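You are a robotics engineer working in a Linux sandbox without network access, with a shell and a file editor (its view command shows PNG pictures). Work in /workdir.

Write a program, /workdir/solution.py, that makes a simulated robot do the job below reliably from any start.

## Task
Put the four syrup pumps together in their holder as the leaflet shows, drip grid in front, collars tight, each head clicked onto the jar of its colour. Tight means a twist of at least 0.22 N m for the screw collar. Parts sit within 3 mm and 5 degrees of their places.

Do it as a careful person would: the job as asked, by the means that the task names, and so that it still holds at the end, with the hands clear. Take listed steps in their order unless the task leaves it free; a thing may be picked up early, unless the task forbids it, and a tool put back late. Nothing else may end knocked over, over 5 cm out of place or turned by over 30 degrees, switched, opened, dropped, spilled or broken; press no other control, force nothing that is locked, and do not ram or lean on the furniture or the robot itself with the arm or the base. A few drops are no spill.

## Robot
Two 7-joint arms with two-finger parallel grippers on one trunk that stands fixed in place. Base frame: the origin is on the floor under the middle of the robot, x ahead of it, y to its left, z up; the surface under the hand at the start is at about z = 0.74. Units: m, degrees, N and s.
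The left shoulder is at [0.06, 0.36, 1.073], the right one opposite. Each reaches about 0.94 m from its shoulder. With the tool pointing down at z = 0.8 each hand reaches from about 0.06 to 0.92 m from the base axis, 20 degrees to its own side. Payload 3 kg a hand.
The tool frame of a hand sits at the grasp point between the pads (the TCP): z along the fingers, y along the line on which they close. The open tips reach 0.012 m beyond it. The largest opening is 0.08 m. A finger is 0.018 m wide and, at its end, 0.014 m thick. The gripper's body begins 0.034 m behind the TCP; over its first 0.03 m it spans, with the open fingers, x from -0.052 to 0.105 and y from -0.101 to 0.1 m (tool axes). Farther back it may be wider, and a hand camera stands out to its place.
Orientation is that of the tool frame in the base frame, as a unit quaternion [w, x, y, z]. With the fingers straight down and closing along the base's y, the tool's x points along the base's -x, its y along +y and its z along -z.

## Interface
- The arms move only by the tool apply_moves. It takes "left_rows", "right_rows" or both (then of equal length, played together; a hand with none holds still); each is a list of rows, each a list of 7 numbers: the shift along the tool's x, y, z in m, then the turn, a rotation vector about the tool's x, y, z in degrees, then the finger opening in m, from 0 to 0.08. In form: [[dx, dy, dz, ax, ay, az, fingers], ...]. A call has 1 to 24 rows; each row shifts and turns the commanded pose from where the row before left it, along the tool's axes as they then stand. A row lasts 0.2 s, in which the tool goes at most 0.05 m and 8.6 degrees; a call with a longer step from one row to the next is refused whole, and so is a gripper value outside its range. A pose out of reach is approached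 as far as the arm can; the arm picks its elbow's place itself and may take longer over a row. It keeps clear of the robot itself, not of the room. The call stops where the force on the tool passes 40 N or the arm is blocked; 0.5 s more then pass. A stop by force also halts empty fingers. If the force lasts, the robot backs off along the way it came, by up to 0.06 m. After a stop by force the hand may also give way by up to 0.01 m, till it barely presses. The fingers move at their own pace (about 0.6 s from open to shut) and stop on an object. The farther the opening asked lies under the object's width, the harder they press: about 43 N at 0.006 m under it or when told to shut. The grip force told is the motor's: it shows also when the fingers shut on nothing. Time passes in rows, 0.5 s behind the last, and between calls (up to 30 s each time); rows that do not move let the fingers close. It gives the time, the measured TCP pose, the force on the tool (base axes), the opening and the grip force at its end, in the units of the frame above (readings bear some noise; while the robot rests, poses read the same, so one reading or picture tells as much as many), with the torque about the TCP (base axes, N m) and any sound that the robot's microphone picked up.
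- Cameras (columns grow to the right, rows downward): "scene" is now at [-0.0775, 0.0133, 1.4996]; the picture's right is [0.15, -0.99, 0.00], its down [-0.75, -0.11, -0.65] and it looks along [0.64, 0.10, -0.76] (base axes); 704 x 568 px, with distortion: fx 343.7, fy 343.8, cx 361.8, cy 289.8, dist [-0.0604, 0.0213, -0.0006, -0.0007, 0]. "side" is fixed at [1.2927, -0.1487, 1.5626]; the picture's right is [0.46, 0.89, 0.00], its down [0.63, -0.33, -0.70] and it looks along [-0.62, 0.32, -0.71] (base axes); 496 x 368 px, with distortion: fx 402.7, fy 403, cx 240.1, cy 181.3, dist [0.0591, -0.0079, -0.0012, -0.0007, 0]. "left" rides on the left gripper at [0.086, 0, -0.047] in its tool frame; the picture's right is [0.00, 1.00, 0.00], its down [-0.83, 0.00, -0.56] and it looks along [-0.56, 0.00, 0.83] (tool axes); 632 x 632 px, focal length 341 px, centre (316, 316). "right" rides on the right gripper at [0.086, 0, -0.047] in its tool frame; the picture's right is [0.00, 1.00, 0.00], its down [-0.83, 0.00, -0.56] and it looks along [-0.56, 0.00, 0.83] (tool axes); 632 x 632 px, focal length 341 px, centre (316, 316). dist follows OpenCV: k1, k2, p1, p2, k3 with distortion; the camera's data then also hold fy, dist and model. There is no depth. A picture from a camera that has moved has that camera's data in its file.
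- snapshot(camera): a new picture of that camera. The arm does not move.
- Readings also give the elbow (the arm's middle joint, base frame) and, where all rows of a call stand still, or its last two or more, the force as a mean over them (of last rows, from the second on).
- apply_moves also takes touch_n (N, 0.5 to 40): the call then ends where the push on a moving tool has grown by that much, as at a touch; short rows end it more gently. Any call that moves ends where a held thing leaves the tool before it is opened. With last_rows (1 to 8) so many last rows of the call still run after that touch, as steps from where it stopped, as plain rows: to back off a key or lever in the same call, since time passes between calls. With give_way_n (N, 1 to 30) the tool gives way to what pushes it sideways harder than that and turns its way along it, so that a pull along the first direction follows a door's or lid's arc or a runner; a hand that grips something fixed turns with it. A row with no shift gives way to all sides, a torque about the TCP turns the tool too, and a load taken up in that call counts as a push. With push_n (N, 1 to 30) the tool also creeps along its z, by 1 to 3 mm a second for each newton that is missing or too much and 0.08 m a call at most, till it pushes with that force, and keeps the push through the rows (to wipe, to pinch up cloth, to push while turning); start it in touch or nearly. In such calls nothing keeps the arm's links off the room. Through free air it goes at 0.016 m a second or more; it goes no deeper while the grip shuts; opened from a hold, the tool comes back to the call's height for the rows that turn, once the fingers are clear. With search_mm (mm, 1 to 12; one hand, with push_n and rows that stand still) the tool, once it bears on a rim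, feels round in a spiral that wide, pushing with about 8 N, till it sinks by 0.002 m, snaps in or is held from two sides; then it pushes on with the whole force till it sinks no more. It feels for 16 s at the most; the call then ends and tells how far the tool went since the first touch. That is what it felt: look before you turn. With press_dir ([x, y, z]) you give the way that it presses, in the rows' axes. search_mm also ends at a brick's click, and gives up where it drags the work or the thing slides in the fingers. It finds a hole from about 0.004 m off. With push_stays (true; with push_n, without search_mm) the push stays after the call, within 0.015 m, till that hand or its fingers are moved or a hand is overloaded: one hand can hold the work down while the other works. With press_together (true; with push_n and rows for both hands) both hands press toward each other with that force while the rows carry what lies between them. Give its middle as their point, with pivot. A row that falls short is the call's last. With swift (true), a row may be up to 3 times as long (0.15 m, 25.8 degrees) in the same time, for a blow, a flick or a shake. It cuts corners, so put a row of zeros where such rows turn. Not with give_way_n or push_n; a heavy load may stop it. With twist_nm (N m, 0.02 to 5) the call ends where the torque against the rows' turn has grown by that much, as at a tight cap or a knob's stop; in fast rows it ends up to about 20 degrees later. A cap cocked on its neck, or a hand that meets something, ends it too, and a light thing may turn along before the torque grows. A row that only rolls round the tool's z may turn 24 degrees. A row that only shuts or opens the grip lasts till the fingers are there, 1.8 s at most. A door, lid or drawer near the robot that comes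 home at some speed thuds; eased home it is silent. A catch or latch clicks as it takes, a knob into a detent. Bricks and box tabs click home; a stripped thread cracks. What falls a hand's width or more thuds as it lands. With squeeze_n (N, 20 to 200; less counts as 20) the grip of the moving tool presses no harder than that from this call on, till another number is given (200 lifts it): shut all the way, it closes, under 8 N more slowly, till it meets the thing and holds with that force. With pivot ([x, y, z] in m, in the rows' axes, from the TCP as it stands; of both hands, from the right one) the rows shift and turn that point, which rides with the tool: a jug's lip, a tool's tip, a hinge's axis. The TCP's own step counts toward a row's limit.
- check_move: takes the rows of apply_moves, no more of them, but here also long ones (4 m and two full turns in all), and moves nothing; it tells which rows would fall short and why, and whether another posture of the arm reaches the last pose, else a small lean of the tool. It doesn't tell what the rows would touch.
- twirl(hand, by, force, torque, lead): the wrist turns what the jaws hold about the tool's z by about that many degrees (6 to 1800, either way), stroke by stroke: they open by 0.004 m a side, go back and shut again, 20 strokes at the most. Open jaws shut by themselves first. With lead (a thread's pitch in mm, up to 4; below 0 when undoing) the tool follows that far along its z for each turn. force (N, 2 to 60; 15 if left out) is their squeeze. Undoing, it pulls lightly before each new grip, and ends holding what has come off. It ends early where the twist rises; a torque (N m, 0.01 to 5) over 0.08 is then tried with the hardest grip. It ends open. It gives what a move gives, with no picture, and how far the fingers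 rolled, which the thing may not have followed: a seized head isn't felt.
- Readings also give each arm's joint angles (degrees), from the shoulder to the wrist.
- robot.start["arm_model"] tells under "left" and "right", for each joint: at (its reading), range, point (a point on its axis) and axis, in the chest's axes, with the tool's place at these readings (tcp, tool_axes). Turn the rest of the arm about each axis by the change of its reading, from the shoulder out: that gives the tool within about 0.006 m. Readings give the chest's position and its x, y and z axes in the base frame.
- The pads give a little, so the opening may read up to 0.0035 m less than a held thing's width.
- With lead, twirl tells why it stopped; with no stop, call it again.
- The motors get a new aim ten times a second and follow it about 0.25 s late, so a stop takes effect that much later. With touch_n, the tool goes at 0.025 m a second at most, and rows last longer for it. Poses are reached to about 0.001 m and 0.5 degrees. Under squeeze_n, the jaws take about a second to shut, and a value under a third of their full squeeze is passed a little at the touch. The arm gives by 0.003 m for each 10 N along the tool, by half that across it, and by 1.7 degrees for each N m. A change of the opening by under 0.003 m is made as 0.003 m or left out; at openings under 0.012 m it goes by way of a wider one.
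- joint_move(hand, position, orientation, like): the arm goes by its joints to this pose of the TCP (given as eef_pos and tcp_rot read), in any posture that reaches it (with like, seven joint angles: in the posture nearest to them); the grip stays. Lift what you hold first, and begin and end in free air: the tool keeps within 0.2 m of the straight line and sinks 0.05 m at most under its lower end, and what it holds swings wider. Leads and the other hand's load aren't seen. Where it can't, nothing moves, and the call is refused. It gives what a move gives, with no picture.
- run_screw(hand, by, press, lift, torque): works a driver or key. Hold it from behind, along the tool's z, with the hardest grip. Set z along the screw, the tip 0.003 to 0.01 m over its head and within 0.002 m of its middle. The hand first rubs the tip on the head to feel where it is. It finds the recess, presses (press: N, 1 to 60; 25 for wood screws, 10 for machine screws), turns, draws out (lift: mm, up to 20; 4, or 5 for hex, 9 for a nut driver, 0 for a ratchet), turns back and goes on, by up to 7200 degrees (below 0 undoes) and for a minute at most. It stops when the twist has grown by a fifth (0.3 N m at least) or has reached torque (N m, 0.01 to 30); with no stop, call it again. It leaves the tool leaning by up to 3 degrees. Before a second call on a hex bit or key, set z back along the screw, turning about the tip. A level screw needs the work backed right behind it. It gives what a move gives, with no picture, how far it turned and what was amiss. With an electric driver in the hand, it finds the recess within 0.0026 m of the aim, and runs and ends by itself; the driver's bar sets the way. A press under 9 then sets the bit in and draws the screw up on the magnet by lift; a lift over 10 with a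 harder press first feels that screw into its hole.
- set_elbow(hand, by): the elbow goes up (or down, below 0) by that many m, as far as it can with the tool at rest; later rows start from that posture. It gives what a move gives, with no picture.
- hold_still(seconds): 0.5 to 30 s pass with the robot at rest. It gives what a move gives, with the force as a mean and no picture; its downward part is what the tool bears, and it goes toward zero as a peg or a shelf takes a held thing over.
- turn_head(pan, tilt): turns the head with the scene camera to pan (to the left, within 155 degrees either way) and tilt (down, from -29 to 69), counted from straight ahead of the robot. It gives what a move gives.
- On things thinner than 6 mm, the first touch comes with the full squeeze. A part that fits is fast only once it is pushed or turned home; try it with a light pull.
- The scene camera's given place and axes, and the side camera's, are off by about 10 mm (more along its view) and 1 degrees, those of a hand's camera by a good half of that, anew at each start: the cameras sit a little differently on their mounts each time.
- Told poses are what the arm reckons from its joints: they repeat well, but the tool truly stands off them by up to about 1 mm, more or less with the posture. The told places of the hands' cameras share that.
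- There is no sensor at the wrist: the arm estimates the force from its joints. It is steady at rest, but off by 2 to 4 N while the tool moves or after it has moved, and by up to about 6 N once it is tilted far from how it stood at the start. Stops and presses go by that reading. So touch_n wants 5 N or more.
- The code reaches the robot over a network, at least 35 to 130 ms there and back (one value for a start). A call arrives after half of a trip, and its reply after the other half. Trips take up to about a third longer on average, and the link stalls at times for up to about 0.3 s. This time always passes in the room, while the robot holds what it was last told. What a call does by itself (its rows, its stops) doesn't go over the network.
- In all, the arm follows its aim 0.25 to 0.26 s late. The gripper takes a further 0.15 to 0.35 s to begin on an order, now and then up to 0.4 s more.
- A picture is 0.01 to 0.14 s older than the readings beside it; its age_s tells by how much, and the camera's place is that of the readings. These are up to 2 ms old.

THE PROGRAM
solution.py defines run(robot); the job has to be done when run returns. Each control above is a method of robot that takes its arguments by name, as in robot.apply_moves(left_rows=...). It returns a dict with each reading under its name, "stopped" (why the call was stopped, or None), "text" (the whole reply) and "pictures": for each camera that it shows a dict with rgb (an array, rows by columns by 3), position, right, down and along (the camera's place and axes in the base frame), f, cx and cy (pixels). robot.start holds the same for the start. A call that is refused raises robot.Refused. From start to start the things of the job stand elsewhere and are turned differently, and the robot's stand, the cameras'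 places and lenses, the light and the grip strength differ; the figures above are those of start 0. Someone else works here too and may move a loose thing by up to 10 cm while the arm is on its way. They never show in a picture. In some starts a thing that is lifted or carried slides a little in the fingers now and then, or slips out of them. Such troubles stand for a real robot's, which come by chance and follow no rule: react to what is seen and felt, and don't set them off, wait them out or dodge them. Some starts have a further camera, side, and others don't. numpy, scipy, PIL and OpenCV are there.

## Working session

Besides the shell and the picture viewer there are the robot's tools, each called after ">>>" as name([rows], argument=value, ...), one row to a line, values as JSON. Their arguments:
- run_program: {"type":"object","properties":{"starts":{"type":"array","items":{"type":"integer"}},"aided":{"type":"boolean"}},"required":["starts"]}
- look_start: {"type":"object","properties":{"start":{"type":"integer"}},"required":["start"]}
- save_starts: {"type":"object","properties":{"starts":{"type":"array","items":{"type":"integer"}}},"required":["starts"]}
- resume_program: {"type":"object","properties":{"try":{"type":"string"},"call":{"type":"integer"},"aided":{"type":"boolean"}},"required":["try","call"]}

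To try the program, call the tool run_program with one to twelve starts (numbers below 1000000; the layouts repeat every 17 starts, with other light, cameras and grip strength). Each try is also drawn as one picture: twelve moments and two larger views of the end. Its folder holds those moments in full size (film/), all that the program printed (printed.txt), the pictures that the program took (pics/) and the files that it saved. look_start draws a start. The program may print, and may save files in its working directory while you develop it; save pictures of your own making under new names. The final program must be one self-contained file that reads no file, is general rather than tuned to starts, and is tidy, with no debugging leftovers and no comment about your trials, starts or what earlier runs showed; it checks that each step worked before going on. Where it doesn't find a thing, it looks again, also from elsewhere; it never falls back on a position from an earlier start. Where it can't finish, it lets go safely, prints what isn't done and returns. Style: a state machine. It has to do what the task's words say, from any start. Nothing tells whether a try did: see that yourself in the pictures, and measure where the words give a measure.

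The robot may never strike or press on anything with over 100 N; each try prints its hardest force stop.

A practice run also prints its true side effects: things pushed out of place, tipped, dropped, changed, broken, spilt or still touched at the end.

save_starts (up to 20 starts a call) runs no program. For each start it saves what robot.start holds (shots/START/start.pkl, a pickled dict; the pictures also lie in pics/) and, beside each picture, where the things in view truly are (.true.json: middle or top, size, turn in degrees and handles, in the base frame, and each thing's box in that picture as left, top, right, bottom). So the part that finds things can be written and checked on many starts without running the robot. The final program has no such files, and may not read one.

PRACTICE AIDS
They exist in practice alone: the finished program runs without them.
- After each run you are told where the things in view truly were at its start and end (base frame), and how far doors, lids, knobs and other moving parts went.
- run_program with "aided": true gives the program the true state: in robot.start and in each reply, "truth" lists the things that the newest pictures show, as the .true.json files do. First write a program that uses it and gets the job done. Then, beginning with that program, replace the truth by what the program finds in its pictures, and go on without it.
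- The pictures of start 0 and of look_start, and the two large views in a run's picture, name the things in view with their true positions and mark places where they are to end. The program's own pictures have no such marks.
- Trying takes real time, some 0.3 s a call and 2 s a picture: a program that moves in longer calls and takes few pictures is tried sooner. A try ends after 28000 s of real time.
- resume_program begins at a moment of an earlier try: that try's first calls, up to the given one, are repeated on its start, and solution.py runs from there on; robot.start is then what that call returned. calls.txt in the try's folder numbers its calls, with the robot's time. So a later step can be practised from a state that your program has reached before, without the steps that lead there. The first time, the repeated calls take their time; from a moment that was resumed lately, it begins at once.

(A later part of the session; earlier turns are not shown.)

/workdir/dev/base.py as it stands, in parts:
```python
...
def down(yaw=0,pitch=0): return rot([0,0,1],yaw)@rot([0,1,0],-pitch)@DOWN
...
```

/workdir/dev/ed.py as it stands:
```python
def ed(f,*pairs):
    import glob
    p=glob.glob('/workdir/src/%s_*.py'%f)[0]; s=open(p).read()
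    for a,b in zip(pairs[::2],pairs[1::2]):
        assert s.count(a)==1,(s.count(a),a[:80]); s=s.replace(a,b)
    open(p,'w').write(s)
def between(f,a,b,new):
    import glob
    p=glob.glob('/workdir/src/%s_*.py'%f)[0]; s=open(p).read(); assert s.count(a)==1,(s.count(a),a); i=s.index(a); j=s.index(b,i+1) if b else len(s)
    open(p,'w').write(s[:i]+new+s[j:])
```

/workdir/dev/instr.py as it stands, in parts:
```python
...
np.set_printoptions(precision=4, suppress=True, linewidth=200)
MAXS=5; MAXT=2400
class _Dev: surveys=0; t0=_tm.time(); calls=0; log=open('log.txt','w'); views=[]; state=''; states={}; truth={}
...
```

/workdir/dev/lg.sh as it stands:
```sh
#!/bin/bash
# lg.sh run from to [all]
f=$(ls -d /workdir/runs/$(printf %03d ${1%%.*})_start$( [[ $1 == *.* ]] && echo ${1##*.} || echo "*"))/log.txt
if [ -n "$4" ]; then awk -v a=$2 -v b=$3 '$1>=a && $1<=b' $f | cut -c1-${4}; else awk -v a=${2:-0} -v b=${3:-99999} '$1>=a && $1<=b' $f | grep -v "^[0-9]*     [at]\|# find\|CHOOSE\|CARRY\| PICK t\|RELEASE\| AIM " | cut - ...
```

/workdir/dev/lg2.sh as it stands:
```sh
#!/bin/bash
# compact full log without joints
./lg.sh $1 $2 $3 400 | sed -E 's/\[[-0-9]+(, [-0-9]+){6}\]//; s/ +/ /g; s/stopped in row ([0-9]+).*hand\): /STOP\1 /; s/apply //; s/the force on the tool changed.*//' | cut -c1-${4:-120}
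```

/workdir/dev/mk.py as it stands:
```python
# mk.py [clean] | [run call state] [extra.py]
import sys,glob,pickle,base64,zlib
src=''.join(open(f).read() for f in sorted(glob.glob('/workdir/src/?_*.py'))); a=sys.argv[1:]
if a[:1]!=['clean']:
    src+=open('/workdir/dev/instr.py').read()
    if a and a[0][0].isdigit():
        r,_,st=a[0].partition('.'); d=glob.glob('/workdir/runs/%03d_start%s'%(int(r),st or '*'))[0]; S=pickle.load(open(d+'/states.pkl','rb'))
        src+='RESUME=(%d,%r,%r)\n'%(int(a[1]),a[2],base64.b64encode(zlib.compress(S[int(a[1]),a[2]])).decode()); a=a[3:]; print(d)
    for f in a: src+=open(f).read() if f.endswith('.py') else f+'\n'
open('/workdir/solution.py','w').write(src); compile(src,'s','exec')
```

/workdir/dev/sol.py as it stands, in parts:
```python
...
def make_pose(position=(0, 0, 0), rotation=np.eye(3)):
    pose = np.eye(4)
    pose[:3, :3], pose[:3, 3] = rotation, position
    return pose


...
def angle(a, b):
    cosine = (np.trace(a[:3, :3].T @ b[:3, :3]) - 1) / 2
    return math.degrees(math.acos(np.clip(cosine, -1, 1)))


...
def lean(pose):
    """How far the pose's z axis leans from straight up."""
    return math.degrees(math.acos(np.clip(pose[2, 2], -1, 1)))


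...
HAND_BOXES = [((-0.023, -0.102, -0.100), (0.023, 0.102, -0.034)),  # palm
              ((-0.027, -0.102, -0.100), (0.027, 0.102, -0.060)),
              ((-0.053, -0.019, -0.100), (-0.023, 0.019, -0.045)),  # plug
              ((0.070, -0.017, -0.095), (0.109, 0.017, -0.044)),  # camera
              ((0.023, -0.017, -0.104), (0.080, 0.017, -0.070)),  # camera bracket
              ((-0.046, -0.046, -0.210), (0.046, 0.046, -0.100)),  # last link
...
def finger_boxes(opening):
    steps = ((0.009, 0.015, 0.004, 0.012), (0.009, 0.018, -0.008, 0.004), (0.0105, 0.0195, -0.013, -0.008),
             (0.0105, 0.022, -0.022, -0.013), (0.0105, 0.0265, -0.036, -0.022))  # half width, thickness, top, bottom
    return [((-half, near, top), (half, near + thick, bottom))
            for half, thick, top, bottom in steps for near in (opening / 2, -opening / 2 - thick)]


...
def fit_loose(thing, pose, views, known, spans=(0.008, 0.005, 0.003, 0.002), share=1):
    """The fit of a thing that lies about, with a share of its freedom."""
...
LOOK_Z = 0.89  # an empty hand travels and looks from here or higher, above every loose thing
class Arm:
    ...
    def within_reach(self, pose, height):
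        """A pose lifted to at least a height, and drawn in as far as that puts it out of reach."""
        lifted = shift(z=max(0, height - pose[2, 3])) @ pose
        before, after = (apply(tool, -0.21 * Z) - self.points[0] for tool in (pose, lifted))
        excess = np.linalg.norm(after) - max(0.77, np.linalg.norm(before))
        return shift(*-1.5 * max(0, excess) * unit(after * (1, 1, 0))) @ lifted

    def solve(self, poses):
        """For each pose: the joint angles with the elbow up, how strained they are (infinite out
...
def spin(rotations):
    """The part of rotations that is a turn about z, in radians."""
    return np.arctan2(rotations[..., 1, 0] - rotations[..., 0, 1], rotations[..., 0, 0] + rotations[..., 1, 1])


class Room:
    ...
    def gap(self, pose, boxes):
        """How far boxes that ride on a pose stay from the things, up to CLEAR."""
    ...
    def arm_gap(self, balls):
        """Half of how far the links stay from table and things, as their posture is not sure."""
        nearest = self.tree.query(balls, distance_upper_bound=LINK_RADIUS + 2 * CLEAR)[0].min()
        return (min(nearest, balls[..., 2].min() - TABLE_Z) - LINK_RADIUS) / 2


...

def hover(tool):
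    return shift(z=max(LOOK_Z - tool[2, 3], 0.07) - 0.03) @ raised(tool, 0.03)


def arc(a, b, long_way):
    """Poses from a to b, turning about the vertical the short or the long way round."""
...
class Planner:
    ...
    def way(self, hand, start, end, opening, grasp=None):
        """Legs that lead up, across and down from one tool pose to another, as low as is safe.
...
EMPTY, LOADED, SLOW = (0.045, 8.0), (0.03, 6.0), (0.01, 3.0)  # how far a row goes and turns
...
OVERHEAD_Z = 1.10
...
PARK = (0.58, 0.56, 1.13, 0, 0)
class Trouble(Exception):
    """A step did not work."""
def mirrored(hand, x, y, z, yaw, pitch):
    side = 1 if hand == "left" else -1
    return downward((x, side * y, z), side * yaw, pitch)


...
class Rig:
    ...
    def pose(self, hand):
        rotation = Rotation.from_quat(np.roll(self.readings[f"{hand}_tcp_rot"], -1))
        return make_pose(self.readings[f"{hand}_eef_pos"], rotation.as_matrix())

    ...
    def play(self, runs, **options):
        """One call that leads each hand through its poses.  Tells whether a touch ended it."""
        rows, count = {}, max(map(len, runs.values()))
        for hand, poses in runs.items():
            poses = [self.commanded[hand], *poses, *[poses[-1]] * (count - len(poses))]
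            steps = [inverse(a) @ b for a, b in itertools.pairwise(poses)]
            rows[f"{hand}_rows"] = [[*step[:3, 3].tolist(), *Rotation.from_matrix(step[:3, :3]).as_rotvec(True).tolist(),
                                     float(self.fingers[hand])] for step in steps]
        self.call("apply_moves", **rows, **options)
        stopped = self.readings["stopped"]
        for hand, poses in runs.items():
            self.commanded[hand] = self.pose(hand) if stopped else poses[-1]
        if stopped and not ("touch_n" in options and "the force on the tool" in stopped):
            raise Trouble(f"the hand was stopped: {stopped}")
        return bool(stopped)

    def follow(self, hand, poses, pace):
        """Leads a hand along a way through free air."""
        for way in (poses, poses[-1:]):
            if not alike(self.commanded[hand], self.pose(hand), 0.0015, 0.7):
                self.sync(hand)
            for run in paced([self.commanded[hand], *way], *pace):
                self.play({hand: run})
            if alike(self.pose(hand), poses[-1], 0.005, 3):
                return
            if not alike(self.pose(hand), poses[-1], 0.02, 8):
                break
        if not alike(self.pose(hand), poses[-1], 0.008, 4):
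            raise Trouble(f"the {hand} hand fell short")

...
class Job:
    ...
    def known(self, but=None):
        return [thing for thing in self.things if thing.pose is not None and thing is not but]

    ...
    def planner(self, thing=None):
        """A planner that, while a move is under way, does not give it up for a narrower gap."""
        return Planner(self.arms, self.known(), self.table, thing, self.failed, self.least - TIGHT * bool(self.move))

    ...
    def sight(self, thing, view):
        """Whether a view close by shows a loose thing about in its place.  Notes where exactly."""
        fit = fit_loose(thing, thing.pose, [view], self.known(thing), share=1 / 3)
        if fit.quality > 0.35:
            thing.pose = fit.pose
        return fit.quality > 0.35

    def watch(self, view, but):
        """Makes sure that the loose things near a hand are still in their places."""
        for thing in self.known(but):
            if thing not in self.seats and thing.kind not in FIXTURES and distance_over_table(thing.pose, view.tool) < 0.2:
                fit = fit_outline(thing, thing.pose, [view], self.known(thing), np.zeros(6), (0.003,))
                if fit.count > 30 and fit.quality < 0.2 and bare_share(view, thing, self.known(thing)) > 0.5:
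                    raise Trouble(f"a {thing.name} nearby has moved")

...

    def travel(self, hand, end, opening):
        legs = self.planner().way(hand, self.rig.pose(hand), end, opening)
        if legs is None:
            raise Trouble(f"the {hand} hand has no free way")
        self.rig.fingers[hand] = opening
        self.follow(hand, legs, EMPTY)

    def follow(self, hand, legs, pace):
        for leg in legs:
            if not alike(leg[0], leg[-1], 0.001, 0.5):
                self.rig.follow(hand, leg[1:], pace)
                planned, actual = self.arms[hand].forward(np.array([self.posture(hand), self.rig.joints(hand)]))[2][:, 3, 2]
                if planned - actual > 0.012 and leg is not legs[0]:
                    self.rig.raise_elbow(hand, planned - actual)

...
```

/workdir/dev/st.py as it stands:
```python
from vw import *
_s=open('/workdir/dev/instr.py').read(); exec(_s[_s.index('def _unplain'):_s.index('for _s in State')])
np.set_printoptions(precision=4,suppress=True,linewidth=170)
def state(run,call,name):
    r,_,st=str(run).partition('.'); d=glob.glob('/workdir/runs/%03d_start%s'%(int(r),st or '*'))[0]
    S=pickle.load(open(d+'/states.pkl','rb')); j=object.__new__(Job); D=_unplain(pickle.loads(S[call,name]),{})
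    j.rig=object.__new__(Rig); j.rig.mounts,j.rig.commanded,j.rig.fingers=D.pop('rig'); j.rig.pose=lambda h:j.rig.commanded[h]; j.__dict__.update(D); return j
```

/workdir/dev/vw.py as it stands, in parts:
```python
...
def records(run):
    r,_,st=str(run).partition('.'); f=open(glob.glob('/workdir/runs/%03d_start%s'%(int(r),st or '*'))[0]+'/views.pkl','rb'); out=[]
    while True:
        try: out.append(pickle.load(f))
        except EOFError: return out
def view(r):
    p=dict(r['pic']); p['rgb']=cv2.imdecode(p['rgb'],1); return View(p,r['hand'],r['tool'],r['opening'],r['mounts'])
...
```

```bash
cd /workdir/dev; ./lg2.sh 32.23 546 760 150 | grep -v "watch\|^[0-9]* [lr] [0-9]* \[" | grep "yellow\|TROUBLE\|@" | awk 'NR<=12 || NR>38' | head -44; python t13.py 32.23,524,yellow_jar
```

```text
600 plan PICK left yellow jar [0.779 0.262 0.776] lean15 c1.2 [-8. 0. 55.] skew0 None c1.4 cpu5
600 PICK t978 left yellow jar
603 # sight yellow jar q0.79 n183 [-0.5 0.1 -0. ] [ 0.4 -0.6 0.2] 
606 # sight yellow jar q0.77 n181 [-0. -0.2 -0.9] [-0.2 0.4 0.1] 
611 # check_load yellow jar q0.54 n87 [-0.2 -0.2 0.1] [-0.1 0.1 0. ] 
611 # check_load yellow jar q0.55 n82 [-0.3 -0.2 1.2] [-0.2 0.4 0. ] 
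611 CARRY t1000 left yellow jar
614 AIM t1005 left yellow jar
617 # check_load yellow jar q0.55 n84 [-0.1 0.1 0.1] [ 0. 0.1 -0.1] 
617 # check_load yellow jar q0.55 n82 [-0.1 0.1 1.1] [ 0. 0.3 -0.1] 
617 FIT t1007 left yellow jar
618 RELEASE t1011 left yellow jar
703 CARRY t1133 left yellow jar
705 AIM t1140 left yellow jar
708 # check_load yellow jar q1.00 n100 [ 0.1 -0. -0.3] [-0.3 -0.5 -0.1] 
708 # check_load yellow jar q1.00 n100 [ 0.1 -0. -0.3] [-0.4 -0.7 -0.1] 
708 FIT t1142 left yellow jar
709 RELEASE t1146 left yellow jar
713 # sight yellow jar q1.00 n142 [ 0. -0.1 -0.2] [ 0.1 0.1 -0.3] 
713 plan PICK left yellow jar [0.613 0.436 0.768] lean50 c3.6 [ 0. 0. 83.] skew0 yellow c4.6 cpu1
713 PICK t1151 left yellow jar
717 # sight yellow jar q1.00 n147 [ 0.5 -0.6 -0.3] [ 0.2 -0. -0.1] 
720 # sight yellow jar q0.97 n143 [ 0.6 -0.5 -0.3] [-0.3 0.1 0.1] 
725 # check_load yellow jar q0.87 n120 [-0. 0.4 0.4] [-0.2 -0.1 0.3] 
725 # check_load yellow jar q0.89 n120 [-0. 0.4 0.4] [-0.1 0.1 0.4] 
725 CARRY t1172 left yellow jar
730 AIM t1191 left yellow jar
733 # check_load yellow jar q0.74 n120 [-0.3 0. -0.4] [0. 0.3 0. ] 
733 # check_load yellow jar q0.76 n120 [-0.3 0. -0.5] [0. 0.5 0. ] 
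733 FIT t1193 left yellow jar
737 RELEASE t1203 left yellow jar
741 # sits yellow jar q0.72 n134 [-0.9 -0.8 -1.8] [ 0.2 -0.1 1.3] 
760 !!! TROUBLE dropped on purposeTraceback (most recent call last):
  File "/workdir/dev/t13.py", line 17, in <module>
    run,call,*names=a.split(','); go(run,int(call),[n.replace('_',' ') for n in names])
                                  ~~^^^^^^^^^^^^^^^^^^^^^^^^^^^^^^^^^^^^^^^^^^^^^^^^^^^
  File "/workdir/dev/t13.py", line 13, in go
    t.pose=f.pose; u=min(truth,key=lambda u:np.linalg.norm(u['centre']-t.middle))
                     ~~~^^^^^^^^^^^^^^^^^^^^^^^^^^^^^^^^^^^^^^^^^^^^^^^^^^^^^^^^^
ValueError: min() iterable argument is empty
```

```bash
cd /workdir/dev; sed -i "s/u=min(truth,key=/u=min(truth or [dict(centre=np.zeros(3),name='',tilt=0)],key=/" t13.py; python t13.py 32.23,524,yellow_jar 32.25,1001,collar 32.25,941,collar | cut -c1-70;  ./lg2.sh 32.25 630 640 170 | grep -v "watch"; ./lg2.sh 32.25 748 800 170 | grep -v "watch" | head -30;  ./lg2.sh 32.32 514 520 170 | grep -v "watch"
```

```text
32.23 524 yellow jar q0.81 lean 90 [0.798 0.265 0.768] | true  0 [-798
32.25 1001 collar q0.93 lean 180 [0.708 0.289 0.749] | true  0 [-708. 
32.25 1001 collar q0.86 lean 0 [0.664 0.474 0.75 ] | true  0 [-664. -4
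32.25 1001 collar q0.86 lean 0 [0.848 0.266 0.75 ] | true  0 [-848. -2
32.25 1001 collar q0.85 lean 180 [0.832 0.137 0.749] | true  0 [-832. 
32.25 941 collar q0.92 lean 180 [0.708 0.289 0.749] | true  0 [-708. -
32.25 941 collar q0.89 lean 0 [0.758 0.26  0.75 ] | true  0 [-758. -26
32.25 941 collar q0.87 lean 0 [0.664 0.474 0.75 ] | true  0 [-664. -47
32.25 941 collar q0.86 lean 0 [0.848 0.266 0.75 ] | true  0 [-848. -26
631 # check_load body q0.95 n9 [ 0.1 -0.2 -0. ] [-0.1 -0.1 0. ] err [ 0.2 0.4 -0.6]
631 # check_load body q0.84 n9 [ 0.1 -0.2 -0.1] [-0.1 -0.1 0. ] err [ 0.2 0.4 -0.5]
631 # aim purple jar q1.00 n9 [-0. 0.4 0. ] [0. 0. 0.] err [-1.3 0.5 0. ]
631 FIT t1033 left body
632 l 24 T6 [0.6475, 0.1823, 0.9252] [0.1, -0.5, 1.3] 0.011 
633 l 9 T6 [0.6472, 0.1822, 0.8985] [-0.4, -0.3, 1.6] 0.011 
634 l 14 T7 [0.6478, 0.1833, 0.8851] [0.5, 0.0, 1.7] 0.011 STOP14 
634 RELEASE t1045 left body
635 l 1 [0.6489, 0.1834, 0.8848] [0.7, -0.2, 1.4] 0.035 
636 l 9 [0.6482, 0.1832, 0.9556] [0.2, -0.4, -0.1] 0.035 
638 # sits body q1.00 n48 [-0.2 -0.1 0.4] [ 0.1 -0.1 0.1] err [ 1. 0.1 -0.6]
638 CHOOSE t1049
638 plan PICK left body [0.86 0.38 0.765] lean8 c1.1 [ 3. 0. 52.] skew0 yellow c2.9 cpu4
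638 PICK t1049 left body
638 !!! TROUBLE the left hand has no free way
638 RECOVER t1049 left body
639 l 1 [0.6482, 0.1832, 0.9552] [0.1, -0.5, -0.2] 0.043 
640 l 9 [0.6473, 0.1835, 1.0246] [-1.0, -0.4, 0.5] 0.043 
640 SURVEY t1057
748 l 6 [0.4306, 0.467, 0.9188] [1.3, -1.5, -0.5] 0.0106 
749 l 22 [0.5385, 0.279, 0.9551] [-0.8, 0.6, -0.5] 0.0106 
750 l 22 [0.6454, 0.0904, 0.9911] [-0.1, 0.3, 2.3] 0.0106 
751 set_e l 0 [0.6454, 0.0904, 0.9912] [0.8, -1.4, 1.6] 0.0106 
751 AIM t1241 left body
752 l 2 [0.6444, 0.0917, 0.9929] [2.2, -1.5, 1.5] 0.0106 
754 # check_load body q0.80 n5 [-0.1 -0. -0.1] [ 0. -0. -0.] err [ 1.5 -0.2 -0.3]
754 # check_load body q0.80 n5 [-0.1 -0. -0.1] [ 0. -0. -0.] err [ 1.5 -0.2 -0.2]
754 # aim green jar q0.00 n0 [0. 0. 0.] [0. 0. 0.] err [-2.7 2. 0. ]
754 FIT t1243 left body
755 l 24 T6 [0.6444, 0.0908, 0.9261] [2.0, -1.4, 3.3] 0.0106 
756 l 9 T6 [0.6439, 0.0906, 0.8994] [1.1, -0.5, 2.5] 0.0106 
757 l 14 T7 [0.6448, 0.092, 0.8861] [1.1, -2.0, 3.2] 0.0106 STOP13 the arm was blocked; the commanded pose
757 !!! TROUBLE the hand was stopped: STOP13 the arm was blocked; the commanded pose is now the measured one
757 RECOVER t1254 left body
758 l 5 [0.6457, 0.0924, 0.9167] [0.6, -1.2, 2.2] 0.0106 
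759 l 5 [0.6461, 0.0934, 1.0119] [1.2, -2.0, 1.0] 0.0106 
760 l 18 [0.5624, -0.2369, 1.0127] [1.2, -0.5, -1.3] 0.0106 
761 set_e l 0 [0.5623, -0.237, 1.0127] [1.3, -0.7, -1.2] 0.0106 
762 l 10 [0.5693, -0.2492, 0.786] [1.0, -1.4, 0.8] 0.0106 
763 set_e l 0 [0.5715, -0.2477, 0.7863] [0.9, -0.8, 0.2] 0.0106 
764 l 15 T6 [0.5708, -0.2512, 0.7629] [1.2, 0.0, 5.1] 0.0106 
765 l 1 [0.5705, -0.2511, 0.7628] [1.2, -0.9, 0.0] 0.0256 
766 l 15 [0.5697, -0.2512, 0.8875] [0.8, -1.5, -2.2] 0.0256 
766 SURVEY t1276
767 l 2 [0.5697, -0.2513, 0.8899] [0.9, -1.2, -1.5] 0.0256 
768 l 15 [0.5729, 0.1538, 1.0101] [0.9, -1.7, -0.9] 0.0256 
769 l 15 [0.577, 0.5593, 1.1304] [1.3, -2.7, -0.8] 0.0256 
514 # check_load red jar q0.90 n45 [-0. 0. 0.1] [-0. -0. -0.1] err [0.5 0.8 1. ]
514 # check_load red jar q0.91 n45 [-0. 0.2 0.2] [ 0. -0. -0.1] err [0.5 0.7 0.8]
514 FIT t860 left red jar
515 l 15 T6 [0.7207, 0.3201, 0.8104] [-1.8, -2.2, 1.2] 0.0561 
515 RELEASE t863 left red jar
516 l 1 [0.7202, 0.3202, 0.8093] [-2.6, -2.9, -1.1] 0.066 
517 l 10 [0.7202, 0.3193, 0.8907] [-1.1, -2.5, -0.8] 0.066 
519 # sight red jar q1.00 n57 [-0.4 0.7 0. ] [ 0. 0. -0.2] err [0.4 0.3 0. ]
519 CHOOSE t868
519 plan PICK left red jar [0.72 0.321 0.82 ] lean0 c0.0 [ 0. 0. 80.] skew0 red c0.1 cpu1
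519 PICK t868 left red jar
519 !!! TROUBLE the left hand has no free way
519 RECOVER t868 left red jar
520 l 1 [0.7202, 0.3193, 0.8904] [-1.3, -2.5, -0.9] 0.0741 
```

```bash
cd /workdir/dev; cat > q5.py <<'E'
from st import *
for run,c in (('32.32',519),('32.25',638)):
    j=state(run,c,'pick'); m=j.move; P=j.planner(); start=j.rig.commanded[m.hand]; end=m.poses[-1]; arm=j.arms[m.hand]
    print(start[:3,3],end[:3,3],angle(start,end),math.degrees(spin(end[:3,:3]@start[:3,:3].T)),P.least, 180-lean(start),180-lean(end))
    boxes=HAND_BOXES+finger_boxes(m.opening); room=P.whole
    for height in np.arange(max(min(start[2,3],end[2,3]),LOOK_Z),1.2,0.05):
        a,b=(arm.within_reach(p,height) for p in (start,end))
        for lw in (0,1):
            legs=[arc(start,a,False),arc(a,b,lw),arc(b,end,False)]; joints,strain,balls=arm.solve(np.vstack(legs))
            print(round(height,3),lw,[len(l) for l in legs],np.flatnonzero(np.isinf(strain))[:12],abs(np.diff(joints,axis=0)).max().round(2),round(room.arm_gap(balls[2:]),4),round(min(room.gap(p,boxes) for p in (*legs[0][2:],*legs[2])),4))
    print(np.degrees(arm.solve(np.array([start,end]))[0]).round())
E
python q5.py
```

```text
[0.7203 0.3202 0.89  ] [0.7196 0.3207 0.89  ] 179.78758332751732 179.72255108655452 0.0 80.0779987891411 0.0
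0.89 0 [2, 31, 2] [13] 5.65 0.0631 0.012
0.89 1 [2, 32, 2] [ 9 10 11 12 13 14 15 16 17 18] 0.25 0.0631 0.012
0.94 0 [4, 31, 4] [15] 5.59 0.0798 0.012
0.94 1 [4, 32, 4] [11 12 13 14 15 16 17 18 19 20] 0.33 0.0798 0.012
0.99 0 [7, 31, 7] [19] 5.69 0.0798 0.012
0.99 1 [7, 32, 7] [14 15 16 17 18 19 20 21 22 23 24] 0.31 0.0798 0.012
1.04 0 [9, 31, 9] [22] 5.62 0.0818 0.012
1.04 1 [9, 32, 9] [16 17 18 19 20 21 22 23 24 25 26 27] 0.46 0.0818 0.012
1.09 0 [12, 31, 12] [25] 5.84 0.0813 0.012
1.09 1 [12, 32, 12] [18 19 20 21 22 23 24 25 26 27 28 29] 0.39 0.0813 0.012
1.14 0 [14, 31, 14] [26 27] 5.89 0.0823 0.012
1.14 1 [14, 32, 14] [20 21 22 23 24 25 26 27 28 29 30 31] 0.37 0.0823 0.012
1.19 0 [17, 31, 17] [28 29] 5.99 0.0818 0.012
1.19 1 [17, 32, 17] [22 23 24 25 26 27 28 29 30 31 32 33] 0.45 0.0818 0.012
[[-25.  51.  14.  87.  64.  86.  44.]
 [  3.  32.  -0. 101.  -0.  47. -87.]]
[0.6489 0.1834 0.9548] [0.86   0.3805 0.89  ] 152.13897435593358 146.48861474744098 0.0 58.7813128778177 7.97138734540556
0.89 0 [2, 27, 2] [ 5  6  7  8  9 10 11 12] 0.3 0.1318 0.012
0.89 1 [2, 37, 2] [27 28 29 30 31 32 33] 6.19 0.1306 0.012
0.94 0 [2, 27, 4] [ 5  6  7  8  9 10 11 12] 0.31 0.1318 0.012
0.94 1 [2, 37, 4] [27 28 29 30 31 32 33] 6.19 0.1318 0.012
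0.99 0 [3, 27, 7] [ 6  7  8  9 10 11 12 13 14] 0.26 0.1418 0.012
0.99 1 [3, 37, 7] [28 29 30 31 32 33 34] 6.18 0.1432 0.012
1.04 0 [6, 27, 9] [ 8  9 10 11 12 13 14 15 16 17 18] 0.36 0.1432 0.012
1.04 1 [6, 37, 9] [31 32 33 34 35 36 37] 6.18 0.1432 0.012
1.09 0 [8, 27, 12] [ 9 10 11 12 13 14 15 16 17 18 19 20] 0.25 0.1432 0.012
1.09 1 [8, 37, 12] [33 34 35 36 37 38 39] 6.18 0.1432 0.012
1.14 0 [11, 27, 14] [12 13 14 15 16 17 18 19 20 21 22 23] 0.36 0.1432 0.012
1.14 1 [11, 37, 14] [36 37 38 39 40 41 42] 6.18 0.1432 0.012
1.19 0 [13, 27, 17] [14 15 16 17 18 19 20 21 22 23 24 25] 0.43 0.1432 0.012
1.19 1 [13, 37, 17] [38 39 40 41 42 43 44] 6.18 0.1432 0.012
[[ 31.  56.  -6.  56. -28. 118. -36.]
 [  1.  64.  -2.  44.  -6.  71.  89.]]
```

```bash
cd /workdir/dev; cat > e10.py <<'E'
from ed import *
between('g','    def travel(self','    def follow(self','''    def travel(self, hand, end, opening):
        """Brings an empty hand to a pose: at once, or straightened up in between, or by way of its parking place."""
        planner, start = self.planner(), self.rig.pose(hand)
        straight = [self.arms[hand].within_reach(erect(pose), OVERHEAD_Z - 0.1) for pose in (start, end)]
        for stops in ([], straight, [straight[0], mirrored(hand, *PARK)]):
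            ways = [planner.way(hand, a, b, opening) for a, b in itertools.pairwise([start, *stops, end])]
            if all(ways):
                self.rig.fingers[hand] = opening
                for legs in ways:
                    self.follow(hand, legs, EMPTY)
                return
        raise Trouble(f"the {hand} hand has no free way")

''')
ed('e','''def hover(tool):''','''def erect(tool):
    """A tool pose turned the shortest way till the fingers point straight down."""
    return make_pose(tool[:3, 3], Rotation.align_vectors([-Z], [tool[:3, 2]])[0].as_matrix() @ tool[:3, :3])


def hover(tool):''')
ed('f','''        if stopped and not ("touch_n" in options and "the force on the tool" in stopped):''',
'''        if stopped and not ("touch_n" in options and ("the force on the tool" in stopped or "blocked" in stopped)):''')
between('g','        fit = fit_loose(thing, thing.pose, [view], self.known(thing), share=1 / 3)','    def watch(','''        for spans, share, least in (((0.008, 0.005, 0.003, 0.002), 1 / 3, 0.35), ((0.016, 0.012, 0.008, 0.005, 0.003), 1, 0.65)):
            fit = fit_loose(thing, thing.pose, [view], self.known(thing), spans, share)
            if fit.quality > least:
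                thing.pose = fit.pose
                return True
        return False

''')
E
python e10.py; cat > q5.py <<'E'
from st import *
for run,c in (('32.32',519),('32.25',638)):
    j=state(run,c,'pick'); m=j.move; j.follow=lambda h,legs,p: print([l[-1][:3,3].round(2) for l in legs])
    j.travel(m.hand,m.poses[-1],m.opening); print()
R={r['call']:r for r in records('32.32')}; j=state('32.32',63,'recover'); t=j.move.thing; print(j.sight(t,view(R[63])),t.middle,[u['centre'] for u in R[63]['truth'] if 'body' in u['name']])
E
python q5.py; python -c "import scipy; print(scipy.__version__)"
```

```text
[array([0.72, 0.32, 0.89]), array([0.72, 0.32, 1.  ]), array([0.72, 0.32, 1.  ])]
[array([0.72, 0.32, 1.  ]), array([0.72, 0.32, 1.  ]), array([0.72, 0.32, 1.  ])]
[array([0.72, 0.32, 1.  ]), array([0.72, 0.32, 0.89]), array([0.72, 0.32, 0.89])]

[array([0.65, 0.18, 0.95]), array([0.65, 0.18, 1.  ]), array([0.65, 0.18, 1.  ])]
[array([0.65, 0.18, 1.  ]), array([0.84, 0.38, 1.  ]), array([0.84, 0.38, 1.  ])]
[array([0.84, 0.38, 1.  ]), array([0.86, 0.38, 0.89]), array([0.86, 0.38, 0.89])]

True [ 0.4605 -0.493   0.7512] [[0.464, -0.035, 0.752], [0.882, -0.318, 0.752], [0.609, -0.364, 0.753], [0.46, -0.493, 0.753]]
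1.16.1
```

```bash
cd /workdir/dev; sed -i 's/^MAXS=5; MAXT=2400/MAXS=9; MAXT=4500/' instr.py; python mk.py && python smoke.py 2>&1 | tail -5
```

```text
smoke ok
37   plan PICK right body [ 0.838 -0.002  0.778] lean22 c2.1 [ 6. -0. -6.] skew0 None c2.6 cpu2
```

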